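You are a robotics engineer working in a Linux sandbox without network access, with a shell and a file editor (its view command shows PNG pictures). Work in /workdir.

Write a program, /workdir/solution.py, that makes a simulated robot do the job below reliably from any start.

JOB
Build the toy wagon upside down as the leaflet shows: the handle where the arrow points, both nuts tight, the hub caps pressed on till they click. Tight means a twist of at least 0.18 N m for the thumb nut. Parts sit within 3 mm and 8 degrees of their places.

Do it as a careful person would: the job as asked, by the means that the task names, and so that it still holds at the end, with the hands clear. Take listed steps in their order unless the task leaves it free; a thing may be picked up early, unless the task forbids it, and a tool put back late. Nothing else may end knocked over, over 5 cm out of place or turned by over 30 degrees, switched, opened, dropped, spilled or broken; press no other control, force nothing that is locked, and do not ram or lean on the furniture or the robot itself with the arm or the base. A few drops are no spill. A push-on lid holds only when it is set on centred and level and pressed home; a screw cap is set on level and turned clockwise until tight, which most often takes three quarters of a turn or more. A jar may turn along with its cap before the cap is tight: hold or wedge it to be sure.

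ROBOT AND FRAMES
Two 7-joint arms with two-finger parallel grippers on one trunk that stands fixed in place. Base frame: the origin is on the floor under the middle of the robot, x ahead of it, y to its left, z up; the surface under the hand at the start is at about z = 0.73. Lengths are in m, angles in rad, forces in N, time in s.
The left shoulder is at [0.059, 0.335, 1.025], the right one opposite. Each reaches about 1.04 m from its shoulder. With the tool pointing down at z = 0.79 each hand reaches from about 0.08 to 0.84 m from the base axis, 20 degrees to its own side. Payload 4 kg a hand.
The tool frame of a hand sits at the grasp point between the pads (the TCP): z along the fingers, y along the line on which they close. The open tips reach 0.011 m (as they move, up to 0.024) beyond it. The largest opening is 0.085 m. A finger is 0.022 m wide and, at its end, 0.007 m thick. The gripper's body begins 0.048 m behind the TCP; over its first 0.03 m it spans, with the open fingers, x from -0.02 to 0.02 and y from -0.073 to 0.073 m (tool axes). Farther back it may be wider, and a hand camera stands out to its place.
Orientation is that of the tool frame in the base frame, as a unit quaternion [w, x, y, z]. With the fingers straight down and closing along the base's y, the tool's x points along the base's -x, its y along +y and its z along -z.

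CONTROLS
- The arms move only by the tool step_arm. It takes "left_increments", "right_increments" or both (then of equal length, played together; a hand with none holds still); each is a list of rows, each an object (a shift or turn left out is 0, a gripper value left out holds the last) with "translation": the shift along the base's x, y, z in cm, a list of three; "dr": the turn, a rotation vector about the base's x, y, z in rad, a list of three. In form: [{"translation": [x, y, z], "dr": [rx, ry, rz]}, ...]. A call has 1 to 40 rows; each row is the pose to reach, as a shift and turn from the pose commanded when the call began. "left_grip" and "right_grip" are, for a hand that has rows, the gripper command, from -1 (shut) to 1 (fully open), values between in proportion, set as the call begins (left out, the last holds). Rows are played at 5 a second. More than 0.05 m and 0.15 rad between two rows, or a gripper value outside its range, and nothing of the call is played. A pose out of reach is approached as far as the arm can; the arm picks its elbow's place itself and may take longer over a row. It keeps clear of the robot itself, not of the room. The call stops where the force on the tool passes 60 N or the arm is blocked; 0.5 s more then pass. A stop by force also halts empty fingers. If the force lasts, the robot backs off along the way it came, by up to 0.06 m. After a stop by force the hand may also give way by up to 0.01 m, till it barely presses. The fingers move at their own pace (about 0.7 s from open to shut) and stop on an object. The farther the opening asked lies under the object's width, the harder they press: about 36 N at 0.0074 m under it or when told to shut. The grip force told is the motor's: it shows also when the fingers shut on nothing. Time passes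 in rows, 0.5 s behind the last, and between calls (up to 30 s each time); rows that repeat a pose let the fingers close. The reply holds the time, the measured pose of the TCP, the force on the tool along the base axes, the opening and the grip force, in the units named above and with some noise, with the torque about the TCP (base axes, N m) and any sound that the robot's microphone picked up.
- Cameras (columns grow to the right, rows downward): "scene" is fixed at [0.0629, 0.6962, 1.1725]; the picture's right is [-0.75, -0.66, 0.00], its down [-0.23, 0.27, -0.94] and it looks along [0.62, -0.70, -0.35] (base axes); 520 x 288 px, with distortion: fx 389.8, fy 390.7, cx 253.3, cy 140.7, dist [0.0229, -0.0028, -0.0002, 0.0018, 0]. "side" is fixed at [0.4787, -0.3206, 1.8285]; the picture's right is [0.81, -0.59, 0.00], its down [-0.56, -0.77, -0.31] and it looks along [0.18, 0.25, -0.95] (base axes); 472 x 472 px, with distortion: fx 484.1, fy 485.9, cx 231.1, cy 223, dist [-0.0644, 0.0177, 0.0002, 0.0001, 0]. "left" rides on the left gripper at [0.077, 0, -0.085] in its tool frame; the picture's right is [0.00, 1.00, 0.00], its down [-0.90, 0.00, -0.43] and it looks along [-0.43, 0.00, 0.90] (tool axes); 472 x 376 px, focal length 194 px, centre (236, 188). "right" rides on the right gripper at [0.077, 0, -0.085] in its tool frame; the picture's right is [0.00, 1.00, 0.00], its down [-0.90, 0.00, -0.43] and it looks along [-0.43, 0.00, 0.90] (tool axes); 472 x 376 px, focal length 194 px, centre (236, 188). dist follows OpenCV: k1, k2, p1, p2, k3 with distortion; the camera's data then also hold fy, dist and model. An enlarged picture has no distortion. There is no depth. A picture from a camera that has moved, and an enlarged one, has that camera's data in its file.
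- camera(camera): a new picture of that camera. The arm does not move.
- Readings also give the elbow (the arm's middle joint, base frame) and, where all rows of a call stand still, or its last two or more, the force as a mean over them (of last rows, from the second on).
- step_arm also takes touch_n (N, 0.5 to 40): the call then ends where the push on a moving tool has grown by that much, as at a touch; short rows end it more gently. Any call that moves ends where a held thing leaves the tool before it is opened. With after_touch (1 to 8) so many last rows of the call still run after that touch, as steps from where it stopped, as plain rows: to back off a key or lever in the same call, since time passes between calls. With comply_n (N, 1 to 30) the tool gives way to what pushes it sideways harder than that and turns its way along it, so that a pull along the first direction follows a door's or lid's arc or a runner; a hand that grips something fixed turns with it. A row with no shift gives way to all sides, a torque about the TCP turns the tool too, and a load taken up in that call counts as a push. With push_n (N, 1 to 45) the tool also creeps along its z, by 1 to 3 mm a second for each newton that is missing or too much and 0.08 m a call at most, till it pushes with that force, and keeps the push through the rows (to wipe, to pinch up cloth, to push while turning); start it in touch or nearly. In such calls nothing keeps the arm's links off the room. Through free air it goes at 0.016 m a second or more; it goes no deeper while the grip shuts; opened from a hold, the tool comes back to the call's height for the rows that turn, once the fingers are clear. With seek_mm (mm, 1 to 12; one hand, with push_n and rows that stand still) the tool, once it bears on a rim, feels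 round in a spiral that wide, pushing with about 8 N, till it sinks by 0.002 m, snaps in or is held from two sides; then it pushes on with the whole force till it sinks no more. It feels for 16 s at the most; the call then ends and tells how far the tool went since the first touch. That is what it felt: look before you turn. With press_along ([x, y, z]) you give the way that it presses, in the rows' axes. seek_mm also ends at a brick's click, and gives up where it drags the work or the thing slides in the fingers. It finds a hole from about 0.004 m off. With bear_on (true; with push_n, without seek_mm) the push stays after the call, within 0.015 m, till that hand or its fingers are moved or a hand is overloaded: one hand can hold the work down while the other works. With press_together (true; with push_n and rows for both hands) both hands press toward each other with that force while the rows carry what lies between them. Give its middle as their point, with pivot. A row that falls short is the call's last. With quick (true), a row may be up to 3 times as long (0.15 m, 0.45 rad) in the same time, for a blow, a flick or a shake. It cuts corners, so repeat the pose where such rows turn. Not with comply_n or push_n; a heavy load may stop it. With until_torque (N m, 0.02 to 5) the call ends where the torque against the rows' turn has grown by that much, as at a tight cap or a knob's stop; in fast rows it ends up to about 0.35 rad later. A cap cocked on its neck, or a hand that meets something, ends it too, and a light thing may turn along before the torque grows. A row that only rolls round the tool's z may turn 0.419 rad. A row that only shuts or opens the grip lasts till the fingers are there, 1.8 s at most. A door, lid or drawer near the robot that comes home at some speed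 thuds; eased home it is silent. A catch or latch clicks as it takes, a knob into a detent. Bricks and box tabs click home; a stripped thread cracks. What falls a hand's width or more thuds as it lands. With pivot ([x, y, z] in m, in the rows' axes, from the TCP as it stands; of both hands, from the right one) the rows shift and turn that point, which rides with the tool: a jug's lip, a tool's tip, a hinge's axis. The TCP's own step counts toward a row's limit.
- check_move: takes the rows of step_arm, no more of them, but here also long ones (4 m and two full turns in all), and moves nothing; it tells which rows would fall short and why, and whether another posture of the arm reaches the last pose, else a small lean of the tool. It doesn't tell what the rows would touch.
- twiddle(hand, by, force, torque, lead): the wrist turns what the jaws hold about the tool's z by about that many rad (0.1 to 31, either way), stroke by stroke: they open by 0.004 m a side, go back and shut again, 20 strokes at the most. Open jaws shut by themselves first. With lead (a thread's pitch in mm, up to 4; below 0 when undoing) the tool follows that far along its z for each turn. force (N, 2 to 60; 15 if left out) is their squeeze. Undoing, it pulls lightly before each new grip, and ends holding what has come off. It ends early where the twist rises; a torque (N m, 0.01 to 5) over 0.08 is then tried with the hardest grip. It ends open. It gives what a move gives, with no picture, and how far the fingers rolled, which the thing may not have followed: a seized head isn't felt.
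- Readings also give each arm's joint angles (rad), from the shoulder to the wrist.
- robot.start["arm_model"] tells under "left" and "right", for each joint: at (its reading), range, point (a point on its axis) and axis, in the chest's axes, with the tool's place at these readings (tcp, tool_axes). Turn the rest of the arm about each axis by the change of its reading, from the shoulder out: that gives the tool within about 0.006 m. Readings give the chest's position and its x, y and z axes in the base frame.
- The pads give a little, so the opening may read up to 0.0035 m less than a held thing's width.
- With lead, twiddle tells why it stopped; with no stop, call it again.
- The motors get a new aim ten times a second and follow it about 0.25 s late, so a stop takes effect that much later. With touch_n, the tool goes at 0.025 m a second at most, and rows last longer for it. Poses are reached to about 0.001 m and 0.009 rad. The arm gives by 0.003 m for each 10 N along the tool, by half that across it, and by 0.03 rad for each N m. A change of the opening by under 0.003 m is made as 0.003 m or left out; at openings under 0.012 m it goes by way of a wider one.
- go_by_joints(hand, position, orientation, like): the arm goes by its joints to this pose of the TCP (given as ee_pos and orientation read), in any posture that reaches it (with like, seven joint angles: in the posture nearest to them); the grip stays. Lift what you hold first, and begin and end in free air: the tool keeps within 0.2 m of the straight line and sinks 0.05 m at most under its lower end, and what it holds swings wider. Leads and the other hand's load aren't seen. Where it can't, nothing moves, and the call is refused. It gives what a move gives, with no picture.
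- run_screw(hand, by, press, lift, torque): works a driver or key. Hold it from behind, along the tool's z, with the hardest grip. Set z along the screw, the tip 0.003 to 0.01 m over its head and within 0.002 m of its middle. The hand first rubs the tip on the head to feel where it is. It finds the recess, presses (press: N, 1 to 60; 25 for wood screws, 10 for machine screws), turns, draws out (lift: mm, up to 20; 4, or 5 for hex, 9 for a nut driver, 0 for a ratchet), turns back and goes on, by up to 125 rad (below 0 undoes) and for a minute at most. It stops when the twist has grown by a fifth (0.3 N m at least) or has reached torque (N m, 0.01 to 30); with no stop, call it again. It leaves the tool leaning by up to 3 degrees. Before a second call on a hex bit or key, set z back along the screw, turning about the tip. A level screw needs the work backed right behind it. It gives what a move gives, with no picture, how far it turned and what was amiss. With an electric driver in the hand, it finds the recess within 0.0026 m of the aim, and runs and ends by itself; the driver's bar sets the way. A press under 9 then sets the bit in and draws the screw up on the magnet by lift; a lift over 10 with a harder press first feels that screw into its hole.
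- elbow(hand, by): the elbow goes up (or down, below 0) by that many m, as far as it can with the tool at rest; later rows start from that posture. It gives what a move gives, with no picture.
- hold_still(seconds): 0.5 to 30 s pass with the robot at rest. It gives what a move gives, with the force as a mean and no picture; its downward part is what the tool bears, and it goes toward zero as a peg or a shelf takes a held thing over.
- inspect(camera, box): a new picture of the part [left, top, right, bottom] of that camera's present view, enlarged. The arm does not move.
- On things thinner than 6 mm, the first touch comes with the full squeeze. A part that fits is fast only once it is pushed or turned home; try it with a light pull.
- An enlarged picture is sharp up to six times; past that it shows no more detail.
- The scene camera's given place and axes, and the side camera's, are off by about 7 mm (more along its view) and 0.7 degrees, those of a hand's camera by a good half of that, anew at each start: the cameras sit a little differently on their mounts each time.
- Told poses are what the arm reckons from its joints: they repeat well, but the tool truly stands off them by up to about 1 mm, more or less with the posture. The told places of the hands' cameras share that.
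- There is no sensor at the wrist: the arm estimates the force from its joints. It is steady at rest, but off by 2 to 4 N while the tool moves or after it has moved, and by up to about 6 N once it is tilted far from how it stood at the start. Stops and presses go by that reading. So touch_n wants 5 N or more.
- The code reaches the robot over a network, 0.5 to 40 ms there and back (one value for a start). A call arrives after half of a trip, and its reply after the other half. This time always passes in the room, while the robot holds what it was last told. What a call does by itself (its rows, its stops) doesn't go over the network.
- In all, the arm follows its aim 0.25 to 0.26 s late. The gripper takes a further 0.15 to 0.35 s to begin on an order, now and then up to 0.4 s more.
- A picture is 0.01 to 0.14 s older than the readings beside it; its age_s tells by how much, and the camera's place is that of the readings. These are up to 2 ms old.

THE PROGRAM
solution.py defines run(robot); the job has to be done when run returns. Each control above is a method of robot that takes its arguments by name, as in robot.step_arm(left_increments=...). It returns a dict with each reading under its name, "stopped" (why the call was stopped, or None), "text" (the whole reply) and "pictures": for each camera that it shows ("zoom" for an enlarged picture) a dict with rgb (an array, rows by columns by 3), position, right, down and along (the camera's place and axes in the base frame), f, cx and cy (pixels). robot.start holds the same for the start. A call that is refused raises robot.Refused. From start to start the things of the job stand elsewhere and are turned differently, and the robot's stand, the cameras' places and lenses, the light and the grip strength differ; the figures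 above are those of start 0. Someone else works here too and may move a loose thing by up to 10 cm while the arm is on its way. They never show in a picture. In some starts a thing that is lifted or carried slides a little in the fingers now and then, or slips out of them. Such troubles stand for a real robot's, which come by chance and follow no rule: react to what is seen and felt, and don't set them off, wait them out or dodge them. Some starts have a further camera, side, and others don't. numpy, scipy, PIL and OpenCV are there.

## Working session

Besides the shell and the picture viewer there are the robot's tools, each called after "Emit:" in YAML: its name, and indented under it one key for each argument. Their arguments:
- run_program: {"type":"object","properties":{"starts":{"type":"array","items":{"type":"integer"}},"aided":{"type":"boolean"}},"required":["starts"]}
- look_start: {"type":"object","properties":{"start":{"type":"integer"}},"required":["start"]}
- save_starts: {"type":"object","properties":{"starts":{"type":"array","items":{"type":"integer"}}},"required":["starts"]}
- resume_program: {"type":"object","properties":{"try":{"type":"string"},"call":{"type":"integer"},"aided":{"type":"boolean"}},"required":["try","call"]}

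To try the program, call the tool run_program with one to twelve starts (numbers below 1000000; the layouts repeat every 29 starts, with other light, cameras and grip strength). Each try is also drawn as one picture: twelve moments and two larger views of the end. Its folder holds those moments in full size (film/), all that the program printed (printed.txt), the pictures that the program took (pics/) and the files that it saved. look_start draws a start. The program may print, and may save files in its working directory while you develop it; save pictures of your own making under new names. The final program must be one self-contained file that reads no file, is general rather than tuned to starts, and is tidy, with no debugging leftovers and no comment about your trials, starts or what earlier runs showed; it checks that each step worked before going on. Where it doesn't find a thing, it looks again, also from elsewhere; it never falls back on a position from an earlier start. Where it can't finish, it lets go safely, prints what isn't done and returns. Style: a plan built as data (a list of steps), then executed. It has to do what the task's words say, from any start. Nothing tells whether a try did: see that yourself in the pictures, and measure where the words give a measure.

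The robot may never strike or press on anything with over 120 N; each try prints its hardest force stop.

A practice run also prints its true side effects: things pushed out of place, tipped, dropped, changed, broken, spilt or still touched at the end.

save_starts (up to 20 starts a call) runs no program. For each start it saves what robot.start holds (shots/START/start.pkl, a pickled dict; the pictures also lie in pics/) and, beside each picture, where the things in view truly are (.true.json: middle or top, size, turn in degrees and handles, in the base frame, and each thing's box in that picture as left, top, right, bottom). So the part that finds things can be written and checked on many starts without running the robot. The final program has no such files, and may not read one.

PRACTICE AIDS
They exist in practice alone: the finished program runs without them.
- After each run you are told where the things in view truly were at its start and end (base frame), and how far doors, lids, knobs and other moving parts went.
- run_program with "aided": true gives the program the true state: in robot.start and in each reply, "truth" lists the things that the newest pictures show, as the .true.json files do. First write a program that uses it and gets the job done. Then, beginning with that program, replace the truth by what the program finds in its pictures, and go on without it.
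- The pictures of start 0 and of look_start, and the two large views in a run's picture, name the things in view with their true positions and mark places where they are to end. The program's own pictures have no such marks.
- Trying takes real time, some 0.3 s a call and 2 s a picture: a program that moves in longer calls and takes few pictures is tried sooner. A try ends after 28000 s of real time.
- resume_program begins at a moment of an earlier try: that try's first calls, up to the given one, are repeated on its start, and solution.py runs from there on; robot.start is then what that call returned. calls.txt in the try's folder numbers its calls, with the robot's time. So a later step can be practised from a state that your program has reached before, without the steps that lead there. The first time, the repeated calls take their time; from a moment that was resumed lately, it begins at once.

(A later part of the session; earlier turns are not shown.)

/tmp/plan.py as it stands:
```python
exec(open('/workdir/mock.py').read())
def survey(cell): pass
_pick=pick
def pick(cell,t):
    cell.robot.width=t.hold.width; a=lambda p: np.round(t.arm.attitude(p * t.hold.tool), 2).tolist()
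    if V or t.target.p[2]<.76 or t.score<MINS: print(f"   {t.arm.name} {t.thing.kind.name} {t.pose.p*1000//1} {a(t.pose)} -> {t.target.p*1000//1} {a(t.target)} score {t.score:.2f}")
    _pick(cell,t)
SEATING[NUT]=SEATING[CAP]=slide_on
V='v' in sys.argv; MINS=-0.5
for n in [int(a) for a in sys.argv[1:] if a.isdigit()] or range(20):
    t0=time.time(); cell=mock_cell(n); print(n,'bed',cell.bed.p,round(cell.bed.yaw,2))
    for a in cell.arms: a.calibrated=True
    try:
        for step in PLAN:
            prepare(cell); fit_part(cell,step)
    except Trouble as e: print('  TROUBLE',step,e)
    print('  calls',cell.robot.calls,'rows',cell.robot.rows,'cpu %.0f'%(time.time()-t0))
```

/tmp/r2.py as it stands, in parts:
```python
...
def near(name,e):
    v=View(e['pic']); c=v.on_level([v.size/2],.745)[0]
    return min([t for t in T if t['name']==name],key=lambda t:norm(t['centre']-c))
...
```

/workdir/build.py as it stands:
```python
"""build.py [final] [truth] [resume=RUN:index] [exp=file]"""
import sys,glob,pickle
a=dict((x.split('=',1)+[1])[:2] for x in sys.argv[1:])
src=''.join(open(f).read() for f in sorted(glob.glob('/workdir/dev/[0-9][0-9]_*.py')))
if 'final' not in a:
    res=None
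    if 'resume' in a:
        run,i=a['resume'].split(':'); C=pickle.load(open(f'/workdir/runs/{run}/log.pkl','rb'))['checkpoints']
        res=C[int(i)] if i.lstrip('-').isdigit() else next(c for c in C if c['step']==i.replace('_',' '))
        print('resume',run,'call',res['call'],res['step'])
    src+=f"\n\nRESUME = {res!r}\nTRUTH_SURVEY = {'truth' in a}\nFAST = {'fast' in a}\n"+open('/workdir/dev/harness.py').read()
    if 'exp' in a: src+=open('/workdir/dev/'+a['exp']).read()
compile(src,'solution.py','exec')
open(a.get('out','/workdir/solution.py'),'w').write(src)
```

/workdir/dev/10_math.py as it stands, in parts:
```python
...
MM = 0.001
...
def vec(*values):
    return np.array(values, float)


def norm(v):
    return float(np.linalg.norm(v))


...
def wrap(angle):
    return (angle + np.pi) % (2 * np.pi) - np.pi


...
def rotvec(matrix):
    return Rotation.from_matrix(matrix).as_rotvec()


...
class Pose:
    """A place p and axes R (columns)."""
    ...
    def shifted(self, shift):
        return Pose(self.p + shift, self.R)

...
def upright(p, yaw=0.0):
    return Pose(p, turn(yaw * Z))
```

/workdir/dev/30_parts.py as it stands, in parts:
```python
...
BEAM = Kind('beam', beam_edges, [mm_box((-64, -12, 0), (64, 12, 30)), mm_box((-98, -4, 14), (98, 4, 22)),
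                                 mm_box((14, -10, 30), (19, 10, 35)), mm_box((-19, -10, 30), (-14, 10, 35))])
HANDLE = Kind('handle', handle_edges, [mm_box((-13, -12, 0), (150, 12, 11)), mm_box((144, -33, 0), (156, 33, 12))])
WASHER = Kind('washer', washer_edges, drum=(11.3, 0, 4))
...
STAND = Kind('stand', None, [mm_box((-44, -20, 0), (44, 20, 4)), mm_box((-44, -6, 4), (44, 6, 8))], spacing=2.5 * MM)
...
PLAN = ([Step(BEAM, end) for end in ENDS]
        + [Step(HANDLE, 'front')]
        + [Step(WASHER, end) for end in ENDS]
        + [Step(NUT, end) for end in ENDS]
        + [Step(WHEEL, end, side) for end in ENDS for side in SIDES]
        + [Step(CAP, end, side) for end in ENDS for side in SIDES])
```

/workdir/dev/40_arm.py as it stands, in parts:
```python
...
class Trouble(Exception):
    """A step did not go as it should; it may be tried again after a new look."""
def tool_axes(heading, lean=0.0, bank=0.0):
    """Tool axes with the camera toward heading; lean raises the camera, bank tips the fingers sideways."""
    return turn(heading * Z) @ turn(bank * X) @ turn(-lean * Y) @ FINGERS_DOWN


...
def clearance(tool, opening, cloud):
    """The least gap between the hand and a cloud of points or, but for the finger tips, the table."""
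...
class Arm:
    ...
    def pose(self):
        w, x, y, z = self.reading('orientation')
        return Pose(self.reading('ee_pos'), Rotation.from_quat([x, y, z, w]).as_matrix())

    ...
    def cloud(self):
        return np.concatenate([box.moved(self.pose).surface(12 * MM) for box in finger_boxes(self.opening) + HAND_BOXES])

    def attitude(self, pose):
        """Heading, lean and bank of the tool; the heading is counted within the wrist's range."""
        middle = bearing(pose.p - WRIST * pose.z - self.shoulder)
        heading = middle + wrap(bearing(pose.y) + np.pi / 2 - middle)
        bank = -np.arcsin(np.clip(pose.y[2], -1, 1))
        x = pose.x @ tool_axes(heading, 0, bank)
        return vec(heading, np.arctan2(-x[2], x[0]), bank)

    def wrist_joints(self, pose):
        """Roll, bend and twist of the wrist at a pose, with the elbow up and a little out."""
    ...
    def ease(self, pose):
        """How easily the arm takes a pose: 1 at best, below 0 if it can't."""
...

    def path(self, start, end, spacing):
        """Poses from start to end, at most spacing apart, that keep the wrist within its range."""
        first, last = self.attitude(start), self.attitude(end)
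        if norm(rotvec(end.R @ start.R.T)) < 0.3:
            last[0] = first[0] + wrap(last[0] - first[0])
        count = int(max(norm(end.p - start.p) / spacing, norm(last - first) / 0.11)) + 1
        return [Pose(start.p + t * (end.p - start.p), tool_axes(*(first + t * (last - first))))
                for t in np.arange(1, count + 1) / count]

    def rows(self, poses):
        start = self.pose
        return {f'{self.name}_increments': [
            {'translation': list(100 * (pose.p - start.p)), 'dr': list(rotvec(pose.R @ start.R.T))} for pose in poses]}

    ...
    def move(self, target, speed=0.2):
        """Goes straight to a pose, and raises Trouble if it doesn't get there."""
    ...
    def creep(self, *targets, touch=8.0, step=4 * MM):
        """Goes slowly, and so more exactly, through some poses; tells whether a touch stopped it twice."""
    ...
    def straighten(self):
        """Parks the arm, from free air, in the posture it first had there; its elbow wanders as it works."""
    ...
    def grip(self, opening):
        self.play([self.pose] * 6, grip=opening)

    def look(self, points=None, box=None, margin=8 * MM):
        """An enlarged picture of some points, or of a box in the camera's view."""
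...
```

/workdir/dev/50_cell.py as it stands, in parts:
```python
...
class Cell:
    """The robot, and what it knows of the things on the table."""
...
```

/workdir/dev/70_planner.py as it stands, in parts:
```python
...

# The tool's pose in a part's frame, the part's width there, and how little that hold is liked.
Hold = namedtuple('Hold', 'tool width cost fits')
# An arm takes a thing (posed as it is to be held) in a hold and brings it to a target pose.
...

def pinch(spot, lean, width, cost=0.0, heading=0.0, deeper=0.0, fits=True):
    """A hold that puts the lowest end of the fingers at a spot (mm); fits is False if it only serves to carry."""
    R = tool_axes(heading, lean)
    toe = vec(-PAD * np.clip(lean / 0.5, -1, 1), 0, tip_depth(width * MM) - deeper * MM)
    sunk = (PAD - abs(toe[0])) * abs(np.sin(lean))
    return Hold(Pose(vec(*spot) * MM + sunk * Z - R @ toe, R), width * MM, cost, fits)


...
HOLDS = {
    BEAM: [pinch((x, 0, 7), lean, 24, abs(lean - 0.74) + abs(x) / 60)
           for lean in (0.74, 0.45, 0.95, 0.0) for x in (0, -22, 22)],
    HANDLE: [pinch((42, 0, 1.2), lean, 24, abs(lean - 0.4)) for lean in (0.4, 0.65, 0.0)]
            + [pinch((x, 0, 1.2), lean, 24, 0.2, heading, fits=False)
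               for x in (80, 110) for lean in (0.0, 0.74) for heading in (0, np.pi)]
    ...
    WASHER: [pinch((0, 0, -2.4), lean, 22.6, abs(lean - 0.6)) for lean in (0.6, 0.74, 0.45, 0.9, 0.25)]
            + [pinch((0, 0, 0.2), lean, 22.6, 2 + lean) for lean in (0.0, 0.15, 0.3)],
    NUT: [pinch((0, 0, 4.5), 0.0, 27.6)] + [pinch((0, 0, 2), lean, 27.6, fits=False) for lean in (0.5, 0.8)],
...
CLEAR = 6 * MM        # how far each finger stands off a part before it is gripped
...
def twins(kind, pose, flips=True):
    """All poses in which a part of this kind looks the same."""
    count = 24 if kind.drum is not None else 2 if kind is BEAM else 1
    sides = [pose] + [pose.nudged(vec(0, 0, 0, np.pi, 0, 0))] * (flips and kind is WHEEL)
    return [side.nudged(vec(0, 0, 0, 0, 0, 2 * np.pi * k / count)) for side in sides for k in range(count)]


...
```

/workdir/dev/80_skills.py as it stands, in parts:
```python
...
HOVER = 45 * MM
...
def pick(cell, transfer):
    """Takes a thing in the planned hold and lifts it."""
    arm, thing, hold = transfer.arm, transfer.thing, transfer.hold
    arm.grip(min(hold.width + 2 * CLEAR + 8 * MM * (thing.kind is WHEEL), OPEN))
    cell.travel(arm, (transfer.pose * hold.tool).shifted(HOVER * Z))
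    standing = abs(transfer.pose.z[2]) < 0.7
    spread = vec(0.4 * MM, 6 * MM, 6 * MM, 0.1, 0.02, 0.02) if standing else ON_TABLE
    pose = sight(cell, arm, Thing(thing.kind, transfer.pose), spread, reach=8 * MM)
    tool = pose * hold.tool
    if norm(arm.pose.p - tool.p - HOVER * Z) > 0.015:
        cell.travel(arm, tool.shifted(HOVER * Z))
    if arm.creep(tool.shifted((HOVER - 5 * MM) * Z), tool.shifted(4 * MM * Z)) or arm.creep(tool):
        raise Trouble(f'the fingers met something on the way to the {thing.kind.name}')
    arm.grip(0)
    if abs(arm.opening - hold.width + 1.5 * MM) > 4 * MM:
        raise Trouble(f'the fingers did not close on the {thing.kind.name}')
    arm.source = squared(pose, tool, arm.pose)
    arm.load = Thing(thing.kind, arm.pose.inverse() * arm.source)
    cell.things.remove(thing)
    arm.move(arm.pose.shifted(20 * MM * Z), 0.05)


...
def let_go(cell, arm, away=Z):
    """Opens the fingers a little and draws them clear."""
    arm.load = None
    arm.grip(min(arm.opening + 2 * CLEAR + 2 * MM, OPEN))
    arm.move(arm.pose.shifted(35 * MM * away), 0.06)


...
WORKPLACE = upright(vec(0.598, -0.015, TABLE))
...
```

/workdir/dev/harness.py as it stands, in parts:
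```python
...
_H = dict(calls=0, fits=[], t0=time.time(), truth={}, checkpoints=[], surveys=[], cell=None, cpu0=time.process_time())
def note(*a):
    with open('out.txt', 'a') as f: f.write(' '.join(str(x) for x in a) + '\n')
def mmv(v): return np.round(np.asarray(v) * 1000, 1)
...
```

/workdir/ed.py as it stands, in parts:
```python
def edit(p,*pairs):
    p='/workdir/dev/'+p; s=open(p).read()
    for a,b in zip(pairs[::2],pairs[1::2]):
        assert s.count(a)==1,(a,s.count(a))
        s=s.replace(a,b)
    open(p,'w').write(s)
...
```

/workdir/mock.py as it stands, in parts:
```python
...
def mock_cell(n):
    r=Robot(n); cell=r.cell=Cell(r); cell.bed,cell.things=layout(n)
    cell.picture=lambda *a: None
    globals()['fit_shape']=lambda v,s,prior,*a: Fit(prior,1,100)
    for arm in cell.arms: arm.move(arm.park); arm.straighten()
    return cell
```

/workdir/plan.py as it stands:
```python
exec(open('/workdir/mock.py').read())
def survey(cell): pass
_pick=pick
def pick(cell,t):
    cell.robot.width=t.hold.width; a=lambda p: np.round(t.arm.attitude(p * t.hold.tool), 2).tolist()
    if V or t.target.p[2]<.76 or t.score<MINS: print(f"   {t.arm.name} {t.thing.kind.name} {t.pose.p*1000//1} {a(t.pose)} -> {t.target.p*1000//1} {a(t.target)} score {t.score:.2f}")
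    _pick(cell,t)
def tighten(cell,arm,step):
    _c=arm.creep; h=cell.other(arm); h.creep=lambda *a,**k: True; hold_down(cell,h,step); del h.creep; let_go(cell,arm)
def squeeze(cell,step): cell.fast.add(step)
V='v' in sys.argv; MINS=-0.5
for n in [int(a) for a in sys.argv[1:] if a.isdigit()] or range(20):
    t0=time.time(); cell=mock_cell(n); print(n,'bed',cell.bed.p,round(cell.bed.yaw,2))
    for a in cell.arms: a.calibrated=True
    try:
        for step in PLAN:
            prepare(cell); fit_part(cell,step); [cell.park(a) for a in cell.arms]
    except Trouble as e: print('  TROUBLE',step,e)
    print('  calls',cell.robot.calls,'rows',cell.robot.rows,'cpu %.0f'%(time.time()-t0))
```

```bash
cd /workdir && for r in runs/01[0-9]_start16 runs/020_start16; do echo $r; grep -n 'washer' $r/out.txt | grep -v 'truth on' | cut -c1-200 | head -12; done | head -90
```

```text
runs/010_start16
runs/011_start16
runs/012_start16
49:fit_part rear washer [#156 cpu 2 real 163]
50:pick right washer [ 837. -123.  738.] [0.79, 0.74, -0.0] -> [528.3 -16.1 800. ] [1.92, 0.74, -0.0] score -0.05 [#156 cpu 2 real 163]
53:  fit7 pick washer_edges sup 0.65 n 37 at [ 837.2 -122.8  738.1] d [0.2 0.2 0.1] dr [ 0.  0. -0.]
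57:TROUBLE pick the fingers did not close on the washer
63:fit_part rear washer [#167 cpu 2 real 178]
64:pick right washer [ 836. -115.  738.] [1.05, 0.74, -0.0] -> [528.3 -16.1 800. ] [1.92, 0.74, -0.0] score -0.02 [#167 cpu 3 real 178]
67:  fit8 pick washer_edges sup 0.50 n 42 at [ 835.3 -114.5  737.9] d [-0.7  0.5 -0.1] dr [ 0. -0. -0.]
68:TROUBLE pick the washer is not where it was seen
72:fit_part rear washer [#173 cpu 3 real 185]
73:pick right washer [ 835. -115.  738.] [-0.0, 0.74, -0.0] -> [528.3 -16.1 800. ] [1.92, 0.74, -0.0] score 0.00 [#173 cpu 3 real 185]
76:  fit9 pick washer_edges sup 0.58 n 38 at [ 835.3 -115.1  738. ] d [ 0.3 -0.1  0. ] dr [ 0. -0. -0.]
77:TROUBLE pick the washer is not where it was seen
runs/013_start16
5:fit_part rear washer [#161 cpu 0 real 49]
6:pick right washer [ 837. -123.  738.] [1.05, 0.74, -0.0] -> [528.3 -16.1 800. ] [1.92, 0.74, -0.0] score -0.91 [#161 cpu 2 real 52]
9:  fit0 pick washer_edges sup 0.89 n 72 at [ 837.3 -122.8  738. ] d [0.3 0.2 0. ] dr [ 0. -0.  0.]
20:  fit2 check_load washer_edges sup 0.85 n 67 at [526.8 -15.3 826. ] d [-0.4 -0.3 -0.9] dr [-0. -0.  0.]
21:  fit3 check_load washer_edges sup 0.91 n 75 at [527.1 -15.3 824.7] d [-0.1 -0.3 -2.2] dr [-12.6  -4.6   0.1]
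29:fit_part front washer [#181 cpu 3 real 86]
30:pick right washer [ 842. -173.  738.] [1.05, 0.74, -0.0] -> [667.7  -3.9 811. ] [1.66, 0.74, -0.0] score -0.03 [#181 cpu 4 real 87]
33:  fit4 pick washer_edges sup 0.83 n 72 at [ 842.4 -172.4  738. ] d [0.4 0.6 0. ] dr [ 0. -0. -0.]
44:  fit6 check_load washer_edges sup 0.91 n 67 at [667.   -4.1 838.7] d [-0.2 -0.1 -0.5] dr [-0. -0. -0.]
45:  fit7 check_load washer_edges sup 0.88 n 67 at [667.   -4.3 838.7] d [-0.2 -0.3 -0.6] dr [-4.7 -0.4 -0. ]
runs/014_start16
runs/015_start16
runs/016_start16
runs/017_start16
runs/018_start16
runs/019_start16
runs/020_start16
```

```bash
cd /workdir && cat > /tmp/w1.py <<'E'
exec(open('/workdir/mock.py').read())
for n in (1,11,19):
    cell=mock_cell(n); cell.bed=WORKPLACE
    cell.things=[t for t in cell.things if t.kind not in (BEAM,HANDLE)]
    cell.fitted=PLAN[:3]
    st=next(t for t in cell.things if t.kind is STAND); print(n,'stand',st.pose.p,st.pose.yaw)
    arm=cell.arms[1]
    for w in [t for t in cell.things if t.kind is WASHER]:
        print(' washer',w.pose.p, [(t.kind.name,round(norm(t.pose.p-w.pose.p),3)) for t in cell.things if t is not w and norm(t.pose.p-w.pose.p)<.16])
        for hold in HOLDS[WASHER][:5]:
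            row=[]
            for p in twins(WASHER,w.pose):
                tool=p*hold.tool; e=arm.ease(tool)
                if e>0: row.append('%.2f:e%.1f g%.1f/%.1f'%(arm.attitude(tool)[0],e,1000*clearance(tool,hold.width+2*CLEAR,cell.cloud(w)),1000*clearance(tool,hold.width,cell.cloud(w))))
            print('   lean %.2f'%arm.attitude(tool)[1],row)
E
python3 /tmp/w1.py | cut -c1-330
```

```text
1 stand [ 0.81 -0.24  0.73] -1.4317003853128274
 washer [ 0.81 -0.21  0.74] [('rack', 0.08), ('stand', 0.026), ('wheel', 0.102), ('wheel', 0.075), ('washer', 0.05), ('nut', 0.139)]
   lean 0.60 ['0.00:e0.8 g-1.0/-1.6', '0.26:e0.1 g-1.0/-1.7', '0.52:e0.5 g-5.9/-6.5', '0.79:e1.0 g-7.0/-6.7', '1.05:e1.0 g-5.4/-2.2', '1.31:e0.6 g-1.6/1.6', '-1.05:e0.3 g-7.0/-5.8', '-0.79:e1.0 g-7.1/-6.6', '-0.52:e1.0 g-2.3/-2.3', '-0.26:e1.0 g-0.1/-1.7']
   lean 0.74 ['-0.00:e0.6 g-4.4/-4.4', '0.79:e1.0 g-9.3/-7.4', '1.05:e1.0 g-6.6/-2.5', '1.31:e0.8 g-1.1/1.6', '-1.05:e0.4 g-8.9/-7.1', '-0.79:e1.0 g-8.9/-8.1', '-0.52:e1.0 g-7.6/-7.6', '-0.26:e1.0 g-4.6/-4.8']
   lean 0.45 ['-0.00:e1.0 g-1.0/-1.5', '0.26:e1.0 g-0.8/-1.6', '0.52:e1.0 g-0.9/-1.7', '0.79:e1.0 g-3.0/-2.4', '1.05:e1.0 g-3.6/-1.2', '1.31:e0.3 g-2.1/1.6', '-1.05:e0.1 g-3.5/-2.4', '-0.79:e1.0 g-0.2/-1.0', '-0.52:e1.0 g2.0/-0.7', '-0.26:e1.0 g-0.3/-1.7']
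   lean 0.90 ['0.79:e0.9 g-10.9/-9.5', '1.05:e1.0 g-6.4/-2.5', '1.31:e0.9 g0.8/1.6', '-1.05:e0.4 g-12.0/-12.0', '-0.79:e1.0 g-14.8/-14.8', '-0.52:e1.0 g-13.6/-13.6', '-0.26:e0.4 g-13.5/-13.5']
   lean 0.25 ['0.00:e1.0 g-0.9/-1.9', '0.26:e1.0 g-1.0/-1.9', '0.52:e1.0 g-1.1/-1.6', '0.79:e0.8 g0.1/-1.8', '1.05:e0.4 g-1.5/0.1', '-0.79:e0.2 g2.6/-0.4', '-0.52:e0.7 g0.7/-1.9', '-0.26:e1.0 g-1.0/-1.8']
 washer [ 0.81 -0.26  0.74] [('rack', 0.118), ('stand', 0.026), ('washer', 0.05), ('wheel', 0.146), ('wheel', 0.099), ('nut', 0.119)]
   lean 0.60 ['0.00:e0.6 g-0.7/-1.6', '0.26:e0.1 g-0.7/-1.7', '0.52:e0.7 g-0.3/-1.7', '0.79:e1.0 g2.1/-0.8', '1.05:e1.0 g2.4/0.6', '1.31:e0.2 g2.4/1.6', '-1.05:e0.7 g2.4/1.6', '-0.79:e1.0 g2.5/1.1', '-0.52:e1.0 g2.2/-0.7', '-0.26:e1.0 g-0.1/-1.7']
   lean 0.74 ['0.00:e0.4 g-0.9/-1.3', '0.52:e0.1 g-0.5/-1.6', '0.79:e1.0 g2.2/-0.7', '1.05:e1.0 g2.4/1.4', '1.31:e0.3 g2.4/1.6', '-1.05:e0.9 g0.0/0.0', '-0.79:e1.0 g-4.2/-4.2', '-0.52:e1.0 g-4.2/-4.2', '-0.26:e1.0 g-1.6/-1.6']
   lean 0.45 ['0.00:e1.0 g-1.1/-1.4', '0.26:e1.0 g-1.1/-1.6', '0.52:e1.0 g-0.6/-1.6', '0.79:e1.0 g1.8/-0.8', '1.05:e1.0 g2.5/0.3', '1.31:e0.0 g2.5/1.6', '-1.05:e0.3 g2.5/1.6', '-0.79:e1.0 g2.5/0.7', '-0.52:e1.0 g1.8/-0.7', '-0.26:e1.0 g-0.6/-1.8']
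   lean 0.90 ['0.79:e1.0 g1.4/-0.6', '1.05:e1.0 g2.2/1.1', '1.31:e0.3 g2.3/1.6', '-1.05:e0.9 g-9.5/-9.5', '-0.79:e1.0 g-12.1/-12.1', '-0.52:e0.9 g-13.1/-13.1', '-0.26:e0.1 g-7.7/-7.7']
   lean 0.25 ['0.00:e1.0 g-1.1/-1.9', '0.26:e1.0 g-0.9/-1.8', '0.52:e1.0 g-0.9/-1.8', '0.79:e0.7 g0.5/-1.9', '1.05:e0.2 g2.6/-0.5', '-0.79:e0.3 g2.6/0.1', '-0.52:e0.8 g0.3/-1.8', '-0.26:e1.0 g-1.1/-1.7']
11 stand [ 0.86 -0.1   0.73] -1.4288992721907325
 washer [ 0.86 -0.07  0.74] [('stand', 0.026), ('wheel', 0.158), ('washer', 0.049)]
   lean 0.60 ['0.00:e1.0 g-15.0/-15.0', '0.26:e1.0 g-12.3/-12.3', '0.52:e1.0 g-7.3/-5.4', '0.79:e1.0 g-2.4/-0.7', '1.05:e0.3 g2.4/0.7', '-0.26:e0.9 g-15.6/-15.6']
   lean 0.74 ['-0.00:e1.0 g-19.7/-19.7', '0.26:e0.2 g-11.4/-11.4', '0.79:e1.0 g2.3/-0.4', '1.05:e1.0 g2.4/1.1', '-0.52:e0.3 g-20.0/-20.0', '-0.26:e1.0 g-19.8/-19.8']
   lean 0.45 ['-0.00:e0.4 g-10.5/-10.5', '0.26:e0.7 g-11.4/-11.4', '0.52:e0.6 g-7.5/-7.2', '0.79:e0.1 g-5.2/-4.2']
   lean 0.90 ['-0.00:e0.7 g-19.7/-19.7', '0.79:e0.8 g-2.5/-2.5', '1.05:e1.0 g-5.1/-5.1', '-0.52:e0.3 g-31.4/-31.4', '-0.26:e1.0 g-27.9/-27.9']
   lean 0.25 []
 washer [ 0.86 -0.12  0.74] [('rack', 0.15), ('stand', 0.026), ('washer', 0.049), ('wheel', 0.134)]
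   lean 0.60 ['0.00:e1.0 g-0.7/-1.5', '0.26:e1.0 g-0.6/-1.6', '0.52:e1.0 g-0.5/-1.5', '0.79:e1.0 g2.2/-0.4', '1.05:e0.2 g2.4/0.5', '-0.52:e0.3 g-1.1/-1.1', '-0.26:e1.0 g-4.0/-4.0']
   lean 0.74 ['-0.00:e1.0 g-1.0/-1.2', '0.79:e1.0 g-2.3/-2.3', '1.05:e0.9 g2.4/1.1', '-0.52:e0.9 g-6.9/-6.9', '-0.26:e1.0 g-11.8/-11.8']
   lean 0.45 ['-0.00:e0.7 g-1.1/-1.4', '0.26:e0.9 g-1.1/-1.5', '0.52:e0.7 g-0.5/-1.7', '0.79:e0.2 g1.7/-0.5', '-0.26:e0.2 g-0.7/-1.7']
   lean 0.90 ['0.00:e0.3 g-1.1/-1.3', '0.79:e1.0 g-16.3/-16.3', '1.05:e1.0 g0.4/0.4', '-0.52:e1.0 g-19.4/-19.4', '-0.26:e1.0 g-13.0/-13.0']
   lean 0.25 []
19 stand [ 0.83 -0.24  0.73] -1.6307244819161046
 washer [ 0.83 -0.21  0.74] [('rack', 0.075), ('stand', 0.026), ('wheel', 0.08), ('wheel', 0.091), ('washer', 0.05), ('cap', 0.133)]
   lean 0.60 ['-0.00:e0.9 g-1.1/-1.6', '0.26:e0.3 g-1.0/-1.5', '0.52:e0.7 g-5.6/-4.5', '0.79:e1.0 g-4.3/-1.5', '1.05:e1.0 g1.2/1.6', '-0.79:e1.0 g-0.1/-0.4', '-0.52:e1.0 g-1.7/-1.7', '-0.26:e1.0 g-2.6/-1.6']
   lean 0.74 ['-0.00:e0.7 g-3.2/-3.2', '0.79:e1.0 g-4.3/-4.2', '1.05:e1.0 g0.8/0.8', '1.31:e0.2 g-6.9/-6.9', '-0.79:e1.0 g-7.2/-7.2', '-0.52:e1.0 g-3.8/-4.6', '-0.26:e1.0 g-6.7/-6.7']
   lean 0.45 ['0.00:e1.0 g-0.8/-1.7', '0.26:e1.0 g-1.0/-1.4', '0.52:e1.0 g-0.9/-1.1', '0.79:e1.0 g-2.0/-0.5', '1.05:e0.8 g1.2/1.6', '-0.79:e0.5 g2.4/-0.4', '-0.52:e1.0 g-0.1/-1.7', '-0.26:e1.0 g-0.8/-1.6']
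   lean 0.90 ['0.79:e1.0 g-8.5/-8.5', '1.05:e1.0 g-12.5/-12.5', '1.31:e0.2 g-13.3/-13.3', '-0.79:e1.0 g-13.4/-13.4', '-0.52:e1.0 g-13.3/-13.3', '-0.26:e0.5 g-13.5/-13.5']
   lean 0.25 ['0.00:e0.7 g-1.1/-1.7', '0.26:e0.7 g-0.9/-1.9', '0.52:e0.5 g-0.8/-1.8', '0.79:e0.2 g1.7/-0.3', '-0.52:e0.1 g-0.8/-1.8', '-0.26:e0.5 g-0.9/-1.9']
 washer [ 0.82 -0.26  0.74] [('rack', 0.079), ('stand', 0.026), ('washer', 0.05), ('wheel', 0.102), ('wheel', 0.075), ('cap', 0.133), ('nut', 0.125)]
   lean 0.60 ['-0.00:e0.6 g-1.0/-1.6', '0.26:e0.2 g-1.1/-1.6', '0.52:e0.8 g-5.3/-5.3', '0.79:e1.0 g-7.3/-6.7', '1.05:e1.0 g-5.9/-2.9', '-1.05:e0.3 g-7.3/-5.9', '-0.79:e1.0 g-7.0/-6.6', '-0.52:e1.0 g-3.5/-3.5', '-0.26:e1.0 g-0.9/-1.7']
   lean 0.74 ['-0.00:e0.4 g-3.8/-3.8', '0.52:e0.1 g-7.5/-7.9', '0.79:e1.0 g-8.8/-7.5', '1.05:e1.0 g-8.2/-4.2', '1.31:e0.0 g-2.3/1.4', '-1.05:e0.5 g-8.7/-5.4', '-0.79:e1.0 g-8.6/-8.1', '-0.52:e1.0 g-7.2/-7.7', '-0.26:e1.0 g-5.1/-6.9']
   lean 0.45 ['0.00:e1.0 g-0.7/-1.7', '0.26:e1.0 g-0.8/-1.5', '0.52:e1.0 g1.4/-0.8', '0.79:e1.0 g-2.9/-2.2', '1.05:e0.8 g-3.3/-2.3', '-0.79:e1.0 g-2.0/-2.5', '-0.52:e1.0 g0.2/-1.8', '-0.26:e1.0 g-1.0/-1.7']
   lean 0.90 ['0.79:e1.0 g-11.0/-11.0', '1.05:e1.0 g-8.2/-4.2', '-1.05:e0.6 g-10.5/-10.0', '-0.79:e1.0 g-14.4/-14.4', '-0.52:e1.0 g-13.7/-13.7', '-0.26:e0.2 g-13.7/-13.7']
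   lean 0.25 ['-0.00:e1.0 g-1.2/-1.7', '0.26:e1.0 g-1.1/-1.8', '0.52:e0.8 g-0.5/-1.7', '0.79:e0.4 g2.5/-0.9', '-0.79:e0.0 g1.3/-1.9', '-0.52:e0.5 g-1.2/-1.9', '-0.26:e0.8 g-0.8/-1.8']
```

```bash
cd /workdir && sed -n 49,58p runs/012_start16/out.txt | cut -c1-220; cat > dev/x2.py <<'E'

def experiment(robot):
    cell = Cell(robot)
    for arm in cell.arms: arm.move(arm.park); arm.straighten()
    survey(cell); arm = cell.arms[1]
    def where(near):
        arm.look(near[None] + 0.02 * np.eye(3)); ws = [t for t in _H['last_truth'] if t['name'] == 'thick washer']
        return min(ws, key=lambda t: norm(vec(*t['centre']) - near))
    p = min((t.pose.p for t in cell.things if t.kind is WASHER), key=lambda p: p[1])
    for z, lean, heading in ((0.2, .3, 0), (-0.4, .3, 0), (-0.4, .45, -.26), (-0.4, .6, -.26), (-0.4, .6, .79), (-0.4, .74, -.26), (-0.4, .74, .79), (-1.0, .74, .79), (-1.0, .6, -.26), (0.2, .6, -.26), (0.2, .74, .79)):
        hold = pinch((0, 0, z), lean, 22.6); tool = upright(p, heading) * hold.tool
        arm.grip(hold.width + 2 * CLEAR); arm.move(tool.shifted(HOVER * Z)); w = where(p); p = vec(*w['centre'][:2], w['foot_top_z'][0]); tool = upright(p, heading) * hold.tool
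        arm.creep(tool.shifted((HOVER - 5 * MM) * Z), tool.shifted(4 * MM * Z)); arm.creep(tool); e = arm.pose.p - tool.p
        arm.grip(0); F = arm.force; width = arm.opening; arm.move(tool.shifted(20 * MM * Z), 0.05); w2 = where(p + 0.02 * Z)
        note('RES', z, lean, heading, 'err', mmv(e), 'F', F, 'w %.1f %.1f' % (width * 1000, arm.opening * 1000), 'moved', mmv(vec(*w2['centre']) - vec(*w['centre'])), 'tilt', w2['tilt'], 'from', w['centre'], w['tilt'])
        arm.creep(tool.shifted(0.5 * MM * Z), touch=6); let_go(cell, arm)
E
python3 build.py truth exp=x2.py
```

```text
fit_part rear washer [#156 cpu 2 real 163]
pick right washer [ 837. -123.  738.] [0.79, 0.74, -0.0] -> [528.3 -16.1 800. ] [1.92, 0.74, -0.0] score -0.05 [#156 cpu 2 real 163]
  #157 245s pick 6 r [ 549.6 -299.6 1040.5] F [-2.2  1.1 -2.2]  sw 0.1 q 0.1 0.7 -0.2 w 34.5/0 {'right_grip': np.float64(-0.19)}  
  #158 248s travel 12 r [ 831.1 -128.6  807.7] F [ 0.6  1.7 -1.9]  sw 0.7 q 0.3 0.4 0.6 w 34.5/0   
  fit7 pick washer_edges sup 0.65 n 37 at [ 837.2 -122.8  738.1] d [0.2 0.2 0.1] dr [ 0.  0. -0.]
  #160 251s pick 13 r [ 831.4 -128.6  767.2] F [-1.   0.3  0.9]  sw 0.7 q 0.4 0.4 0.6 w 34.5/0 {'touch_n': np.float64(8.0)}  
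  #161 252s pick 2 r [ 831.2 -129.4  764. ] F [-0.4  1.8  0.6]  sw 0.7 q 0.4 0.4 0.6 w 34.5/0 {'touch_n': np.float64(8.0)}  
  #162 254s pick 6 r [ 832.  -129.2  766.9] F [ 0.  -0.4  1.6]  sw 0.7 q 0.4 0.3 0.6 w 0.0/30 {'right_grip': np.float64(-1.0)} stopped in row 3 (right hand): the held thing left the tool; the commanded pose is now the me
TROUBLE pick the fingers did not close on the washer
survey  [#162 cpu 2 real 172]
```

Emit:
run_program:
  starts: [1,30]
  aided: true

```text
start 1: the program ran to its end; ended at 197 s after 126 calls; force stops 0; side effects: none; picture: runs/021_start1/film.png
truly, at the start (base frame, m): wagon bed middle [0.685, 0.045, 0.778], turned -86.0 degrees; axle beam middle [0.548, 0.21, 0.747], turned -91.0 degrees; wagon wheel middle [0.713, 0.33, 0.764], turned 173.0 degrees; wagon wheel middle [0.704, 0.265, 0.764], turned 173.0 degrees; thick washer middle [0.808, -0.214, 0.74], turned -82.0 degrees; axle beam middle [0.597, -0.187, 0.747], turned -85.0 degrees; wagon wheel middle [0.741, -0.141, 0.764], turned -3.0 degrees; wagon wheel middle [0.738, -0.207, 0.764], turned -3.0 degrees; thick washer middle [0.815, -0.264, 0.74], turned -82.0 degrees; wagon handle middle [0.817, 0.253, 0.736], turned 7.0 degrees; hub cap middle [0.628, 0.15, 0.739], turned -115.0 degrees; hub cap middle [0.718, 0.191, 0.739], turned -110.0 degrees; thumb nut middle [0.612, -0.369, 0.737], turned -84.0 degrees; hub cap middle [0.553, -0.07, 0.739], turned -56.0 degrees; hub cap middle [0.647, -0.23, 0.739], turned -56.0 degrees; thumb nut middle [0.704, -0.306, 0.737], turned -55.0 degrees
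truly, at the end (base frame, m): wagon bed middle [0.685, 0.045, 0.778], turned -86.0 degrees; axle beam middle [0.548, 0.21, 0.747], turned -91.0 degrees; wagon wheel middle [0.713, 0.33, 0.764], turned 173.0 degrees; wagon wheel middle [0.704, 0.265, 0.764], turned 173.0 degrees; thick washer middle [0.81, -0.217, 0.74], turned -81.0 degrees; axle beam middle [0.597, -0.187, 0.747], turned -85.0 degrees; wagon wheel middle [0.741, -0.141, 0.764], turned -3.0 degrees; wagon wheel middle [0.738, -0.207, 0.764], turned -3.0 degrees; thick washer middle [0.821, -0.278, 0.74], turned -94.0 degrees; wagon handle middle [0.817, 0.253, 0.736], turned 7.0 degrees; hub cap middle [0.628, 0.15, 0.739], turned -115.0 degrees; hub cap middle [0.718, 0.191, 0.739], turned -110.0 degrees; thumb nut middle [0.612, -0.369, 0.737], turned -84.0 degrees; hub cap middle [0.553, -0.07, 0.739], turned -56.0 degrees; hub cap middle [0.647, -0.23, 0.739], turned -56.0 degrees; thumb nut middle [0.704, -0.306, 0.737], turned -55.0 degrees

start 30: the program ran to its end; ended at 26 s after 11 calls; force stops 0; side effects: none; picture: runs/021_start30/film.png
truly, at the start (base frame, m): wagon bed middle [0.685, 0.045, 0.778], turned -86.0 degrees; axle beam middle [0.548, 0.21, 0.747], turned -91.0 degrees; wagon wheel middle [0.713, 0.33, 0.764], turned 173.0 degrees; wagon wheel middle [0.704, 0.265, 0.764], turned 173.0 degrees; thick washer middle [0.808, -0.214, 0.74], turned -82.0 degrees; axle beam middle [0.597, -0.187, 0.747], turned -85.0 degrees; wagon wheel middle [0.741, -0.141, 0.764], turned -3.0 degrees; wagon wheel middle [0.738, -0.207, 0.764], turned -3.0 degrees; thick washer middle [0.815, -0.264, 0.74], turned -82.0 degrees; wagon handle middle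 [0.817, 0.253, 0.736], turned 7.0 degrees; hub cap middle [0.628, 0.15, 0.739], turned -115.0 degrees; hub cap middle [0.718, 0.191, 0.739], turned -110.0 degrees; thumb nut middle [0.612, -0.369, 0.737], turned -84.0 degrees; hub cap middle [0.553, -0.07, 0.739], turned -56.0 degrees; hub cap middle [0.647, -0.23, 0.739], turned -56.0 degrees; thumb nut middle [0.704, -0.306, 0.737], turned -55.0 degrees
truly, at the end (base frame, m): wagon bed middle [0.685, 0.045, 0.778], turned -86.0 degrees; axle beam middle [0.548, 0.21, 0.747], turned -91.0 degrees; wagon wheel middle [0.713, 0.33, 0.764], turned 173.0 degrees; wagon wheel middle [0.704, 0.265, 0.764], turned 173.0 degrees; thick washer middle [0.808, -0.214, 0.74], turned -82.0 degrees; axle beam middle [0.597, -0.187, 0.747], turned -85.0 degrees; wagon wheel middle [0.741, -0.141, 0.764], turned -3.0 degrees; wagon wheel middle [0.738, -0.207, 0.764], turned -3.0 degrees; thick washer middle [0.817, -0.264, 0.74], turned -86.0 degrees; wagon handle middle [0.817, 0.253, 0.736], turned 7.0 degrees; hub cap middle [0.628, 0.15, 0.739], turned -115.0 degrees; hub cap middle [0.718, 0.191, 0.739], turned -110.0 degrees; thumb nut middle [0.612, -0.369, 0.737], turned -84.0 degrees; hub cap middle [0.553, -0.07, 0.739], turned -56.0 degrees; hub cap middle [0.647, -0.23, 0.739], turned -56.0 degrees; thumb nut middle [0.704, -0.306, 0.737], turned -55.0 degrees
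pped}')
<run_path>.Trouble: the right arm was stopped in row 3 (right hand): the held thing left the tool; the commanded pose is now the measured one
```

```bash
cd /workdir && grep 'RES\|END' runs/021_start1/out.txt | cut -c1-220; cat runs/021_start30/out.txt | cut -c1-250
```

```text
RES 0.2 0.3 0 err [-0.3  0.5 -0.3] F [-1.  -2.3  2.9] w 0.0 0.0 moved [ 3. -7.  0.] tilt 0 from [0.815, -0.264, 0.74] 0
RES -0.4 0.3 0 err [ 0.2  0.8 -0.3] F [-1.8 -0.8  3.6] w 22.9 22.9 moved [ 0. -1. 20.] tilt 0 from [0.817, -0.278, 0.74] 0
RES -0.4 0.45 -0.26 err [-0.3  0.3  0.4] F [-0.3 -2.2  0.5] w 22.0 22.0 moved [ 1.  0. 20.] tilt 0 from [0.817, -0.278, 0.74] 0
RES -0.4 0.6 -0.26 err [-0.3 -0.5  0.1] F [-1.9 -0.7  4.3] w 22.0 22.0 moved [ 0.  0. 19.] tilt 1 from [0.818, -0.278, 0.74] 0
RES -0.4 0.6 0.79 err [ 0.1  0.2 -0.1] F [-1.5 -1.2  3.4] w 22.9 22.9 moved [ 1.  0. 20.] tilt 1 from [0.818, -0.278, 0.74] 0
RES -0.4 0.74 -0.26 err [ 0.  -0.2  0.6] F [ 0.3 -1.5  4. ] w 22.0 22.0 moved [ 0.  0. 19.] tilt 1 from [0.819, -0.278, 0.74] 0
RES -0.4 0.74 0.79 err [-1.  -0.4  0.2] F [0.2 0.  2.2] w 22.4 22.4 moved [ 1.  1. 19.] tilt 1 from [0.819, -0.278, 0.74] 0
RES -1.0 0.74 0.79 err [-0.   1.  -0.6] F [-0.2 -0.8  4.5] w 22.0 22.0 moved [ 1.  0. 19.] tilt 1 from [0.82, -0.277, 0.74] 0
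RES -1.0 0.6 -0.26 err [0.  0.1 0.4] F [-1.   0.   4.4] w 22.4 22.4 moved [ 0.  0. 19.] tilt 0 from [0.821, -0.277, 0.74] 0
RES 0.2 0.6 -0.26 err [ 0.5 -0.1 -0. ] F [-1.3 -2.   4.5] w 22.0 22.0 moved [-1.  1. 20.] tilt 1 from [0.82, -0.276, 0.74] 0
RES 0.2 0.74 0.79 err [-0.  -0.1  0.1] F [-0.4 -1.5  2.1] w 22.4 22.4 moved [ 0. -1. 20.] tilt 1 from [0.821, -0.276, 0.74] 0
END 02:19:13 02:21:51 calls 126 cpu 1 real 158
  #1 6s experiment 30 l [ 549.9  300.3 1040.3] F [ 0.3 -0.2  0.3]  sw 0.1 q 0.2 0.7 -0.2 w 85.2/0    
  #2 13s experiment 30 r [ 549.9 -299.9 1040.6] F [-0.4  2.4  0.8]  sw 0.1 q 0.1 0.7 -0.2 w 85.2/0    
survey  [#2 cpu 0 real 7]
  bias [[0.0, 0.0, 0.0], [0.0, 0.0, 0.0]] tilted []
  truth on wagon [] bed [685.  45. 730.] 4
  #5 16s experiment 6 r [ 549.8 -300.  1040.5] F [-0.3  2.4  1.1]  sw 0.1 q 0.1 0.7 -0.2 w 35.1/0 {'right_grip': np.float64(-0.19)}   
  #6 18s experiment 10 r [ 814.  -263.8  808.4] F [0.6 1.3 0.7]  sw 0.2 q 0.2 0.9 -0.2 w 35.1/0    
  #8 21s experiment 12 r [ 814.2 -264.1  769.2] F [-1.   2.2  2.8]  sw 0.2 q 0.2 0.8 -0.2 w 35.1/0    
  #9 22s experiment 3 r [ 813.9 -264.   764.6] F [-0.7  1.2  2.6]  sw 0.2 q 0.2 0.8 -0.2 w 35.1/0    
  #10 25s experiment 6 r [ 814.6 -264.   767.1] F [0.  2.2 5.1]  sw 0.2 q 0.2 0.8 -0.2 w 0.0/32 {'right_grip': np.float64(-1.0)}   
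  #11 26s experiment 3 r [ 813.1 -264.2  781.5] F [-0.1  1.5  1.7]  sw 0.2 q 0.2 0.9 -0.2 w 0.0/32  row 3 (right hand): the held thing left the tool; the commanded pose is now the measured one  
Traceback (most recent call last):
  File "solution.py", line 1535, in run
    try: (globals().get('experiment') or _run)(Spy(robot))
         ~~~~~~~~~~~~~~~~~~~~~~~~~~~~~~~~~~~~~^^^^^^^^^^^^
  File "solution.py", line 1559, in experiment
    arm.grip(0); F = arm.force; width = arm.opening; arm.move(tool.shifted(20 * MM * Z), 0.05); w2 = where(p + 0.02 * Z)
                                                     ~~~~~~~~^^^^^^^^^^^^^^^^^^^^^^^^^^^^^^^^^
  File "solution.py", line 633, in move
    raise Trouble(f'the {self.name} arm was {stopped}')
<run_path>.Trouble: the right arm was stopped in row 3 (right hand): the held thing left the tool; the commanded pose is now the measured one

END 02:19:13 02:19:31 calls 11 cpu 0 real 18
```

```bash
cd /workdir && cat ed.py && python3 - <<'E'
from ed import *
edit('70_planner.py',
"""# The tool's pose in a part's frame, the part's width there, and how little that hold is liked.
Hold = namedtuple('Hold', 'tool width cost fits')""",
"""# The tool's pose in a part's frame, the part's width there, how little that hold is liked, whether the part
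# can be fitted in it or only carried, and how far the fingers then sink to bear on what the part lies on.
Hold = namedtuple('Hold', 'tool width cost fits sink')""",
"""def pinch(spot, lean, width, cost=0.0, heading=0.0, deeper=0.0, fits=True):
    \"\"\"A hold that puts the lowest end of the fingers at a spot (mm); fits is False if it only serves to carry.\"\"\"""",
"""def pinch(spot, lean, width, cost=0.0, heading=0.0, deeper=0.0, fits=True, sink=0.0):
    \"\"\"A hold that puts the lowest end of the fingers at a spot (mm).\"\"\"""",
"width * MM, cost, fits)", "width * MM, cost, fits, sink * MM)",
"""            + [pinch((0, 0, 0.2), lean, 22.6, 2 + lean) for lean in (0.0, 0.15, 0.3)],""",
"""            + [pinch((0, 0, 1.4), lean, 22.6, 2 + lean, sink=2.4) for lean in (0.0, 0.45, 0.6, 0.74)],""",
"count = 24 if", "count = 36 if")
edit('80_skills.py', "or arm.creep(tool):\n        raise Trouble(f'the fingers met", "or arm.creep(tool.shifted(-hold.sink * Z)):\n        raise Trouble(f'the fingers met")
redef_src = '''    def path(self, start, end, spacing):
        """Poses from start to end, at most spacing apart, that keep the wrist within its range and a little bent."""
        first, last = self.attitude(start), self.attitude(end)
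        if norm(rotvec(end.R @ start.R.T)) < 0.3:
            last[0] = first[0] + wrap(last[0] - first[0])
        for dip in (0.0, 0.2, 0.4):
            count = int(max(norm(end.p - start.p) / spacing, (norm(last - first) + 2 * dip) / 0.11)) + 1
            poses = [Pose(start.p + t * (end.p - start.p), tool_axes(*(first + t * (last - first) - 4 * t * (1 - t) * dip * Y)))
                     for t in np.arange(1, count + 1) / count]
            if abs(last[0] - first[0]) < 0.8 or min(self.wrist_joints(pose)[1] for pose in poses) > 0.18:
                break
        return poses
'''
s=open('dev/40_arm.py').read()
a=s.index('    def path('); b=s.index('    def rows(')
open('dev/40_arm.py','w').write(s[:a]+redef_src+'\n'+s[b:])
E
(python3 plan.py 0 1 2 3 4 5 6 7 8 9 > /tmp/p1.txt 2>&1 & python3 plan.py 10 11 12 13 14 15 16 17 18 19 > /tmp/p2.txt 2>&1; wait); cat /tmp/p1.txt /tmp/p2.txt | grep -v 'handle \|cap \|nut \|beam ' | cut -c1-150
```

```text
def edit(p,*pairs):
    p='/workdir/dev/'+p; s=open(p).read()
    for a,b in zip(pairs[::2],pairs[1::2]):
        assert s.count(a)==1,(a,s.count(a))
        s=s.replace(a,b)
    open(p,'w').write(s)
def redef(p,name,new):
    """replace top-level def/class name (up to the next top-level statement after two blank lines)"""
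    import re
    p='/workdir/dev/'+p; s=open(p).read()
    m=re.search(r'^(def|class) '+name+r'\b',s,re.M); assert m,name
    e=s.find('\n\n\n',m.start()); e=len(s) if e<0 else e
    s=s[:m.start()]+new.strip('\n')+(s[e:] or '\n')
    open(p,'w').write(s)
0 bed [0.71 0.03 0.73] -0.14
   right washer [ 867. -223.  738.] [0.87, 0.6, -0.0] -> [528. -19. 800.] [1.42, 0.6, -0.0] score -1.34
   right washer [ 853. -271.  738.] [0.87, 0.6, -0.0] -> [667. -16. 811.] [1.6, 0.6, -0.0] score -0.56
  calls 318 rows 2463 cpu 16
1 bed [0.69 0.04 0.73] 0.07
   right washer [ 815. -264.  738.] [-0.87, 0.6, -0.0] -> [528. -23. 800.] [1.45, 0.6, -0.0] score -1.20
   right washer [ 808. -214.  738.] [1.4, 0.9, -0.0] -> [667. -15. 811.] [1.62, 0.9, -0.0] score -1.13
  calls 344 rows 2650 cpu 20
2 bed [0.68 0.   0.73] 0.12
   right washer [ 836. -135.  738.] [1.05, 0.6, -0.0] -> [528. -18. 799.] [1.42, 0.6, -0.0] score -0.72
  calls 353 rows 2638 cpu 18
3 bed [ 0.68 -0.03  0.73] 0.21
   right washer [ 846. -208.  738.] [0.87, 0.6, -0.0] -> [528. -15. 800.] [1.42, 0.6, -0.0] score -1.11
  calls 327 rows 2538 cpu 19
4 bed [ 0.68 -0.02  0.73] -0.66
   right washer [ 840. -247.  738.] [1.05, 0.6, -0.0] -> [528.  -9. 800.] [1.7, 0.6, -0.0] score -1.41
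   right washer [ 844. -297.  738.] [1.05, 0.74, -0.0] -> [667. -15. 811.] [1.53, 0.74, -0.0] score -0.91
  calls 328 rows 2544 cpu 20
5 bed [0.67 0.02 0.73] -0.59
   right washer [ 919. -217.  738.] [0.7, 0.74, -0.0] -> [528. -15. 800.] [1.68, 0.74, -0.0] score -1.99
   right washer [ 932. -169.  738.] [0.7, 0.9, -0.0] -> [667. -24. 811.] [1.51, 0.9, -0.0] score -0.82
  calls 319 rows 2519 cpu 18
6 bed [ 0.65 -0.03  0.73] 0.05
   right washer [ 822. -168.  738.] [1.05, 0.6, -0.0] -> [528. -15. 800.] [1.67, 0.6, -0.0] score -0.73
  calls 339 rows 2643 cpu 24
7 bed [0.64 0.03 0.73] -0.44
   right washer [ 805. -158.  738.] [1.22, 0.6, -0.0] -> [528. -15. 800.] [1.45, 0.6, -0.0] score -0.54
  calls 340 rows 2588 cpu 24
8 bed [ 0.65 -0.02  0.73] -0.1
   right washer [ 865. -196.  738.] [-0.7, 0.74, -0.0] -> [528. -15. 799.] [1.68, 0.74, -0.0] score -1.59
   right washer [ 881. -243.  738.] [-0.7, 0.74, -0.0] -> [667. -25. 811.] [1.5, 0.74, -0.0] score -0.73
  calls 321 rows 2515 cpu 18
9 bed [0.64 0.   0.73] -0.02
  calls 323 rows 2479 cpu 20
10 bed [ 0.66 -0.04  0.73] -0.3
   right washer [ 841. -182.  738.] [-0.52, 0.6, -0.0] -> [528. -10. 800.] [1.7, 0.6, -0.0] score -1.04
  calls 332 rows 2583 cpu 16
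11 bed [ 0.68 -0.03  0.73] 0.0
   right washer [ 864. -124.  738.] [1.22, 0.9, -0.0] -> [528. -16. 800.] [1.85, 0.9, -0.0] score -2.43
  TROUBLE front washer no hand can take the washer the right way
  calls 81 rows 627 cpu 8
12 bed [0.67 0.02 0.73] -0.47
   right washer [ 867. -177.  738.] [0.87, 0.6, -0.0] -> [528. -15. 800.] [1.4, 0.6, -0.0] score -1.13
  calls 310 rows 2407 cpu 16
13 bed [ 0.65 -0.03  0.73] -0.52
   right washer [ 879. -208.  738.] [0.87, 0.74, -0.0] -> [528.  -9. 800.] [1.7, 0.74, -0.0] score -1.62
   right washer [ 868. -257.  738.] [0.87, 0.6, -0.0] -> [667. -15. 811.] [1.52, 0.6, -0.0] score -0.61
  calls 321 rows 2465 cpu 16
14 bed [ 0.64 -0.01  0.73] 0.58
   right washer [ 850. -153.  738.] [-0.7, 0.74, -0.0] -> [528. -22. 800.] [1.79, 0.74, -0.0] score -1.41
  calls 333 rows 2582 cpu 18
15 bed [ 0.71 -0.02  0.73] -0.02
   right washer [ 832. -152.  738.] [1.22, 0.74, -0.0] -> [528. -16. 800.] [1.72, 0.74, -0.0] score -1.15
  calls 318 rows 2476 cpu 19
16 bed [ 0.65 -0.04  0.73] 0.58
   right washer [ 837. -123.  738.] [1.05, 0.74, -0.0] -> [528. -19. 799.] [1.77, 0.74, -0.0] score -0.89
  calls 318 rows 2458 cpu 19
17 bed [0.65 0.01 0.73] 0.37
   right washer [ 823. -119.  738.] [1.22, 0.74, -0.0] -> [528. -22. 800.] [1.79, 0.74, -0.0] score -0.72
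  calls 316 rows 2480 cpu 20
18 bed [0.71 0.02 0.73] 0.17
   right washer [ 821. -192.  738.] [1.22, 0.74, -0.0] -> [528. -20. 799.] [1.78, 0.74, -0.0] score -1.01
  calls 329 rows 2575 cpu 21
19 bed [ 0.67 -0.05  0.73] 0.44
   right washer [ 828. -211.  738.] [1.05, 0.6, -0.0] -> [528. -15. 800.] [1.4, 0.6, -0.0] score -1.04
   right washer [ 825. -261.  738.] [0.17, 0.45, -0.0] -> [667. -15. 811.] [0.17, 0.45, -0.0] score -2.40
  calls 322 rows 2471 cpu 21
```

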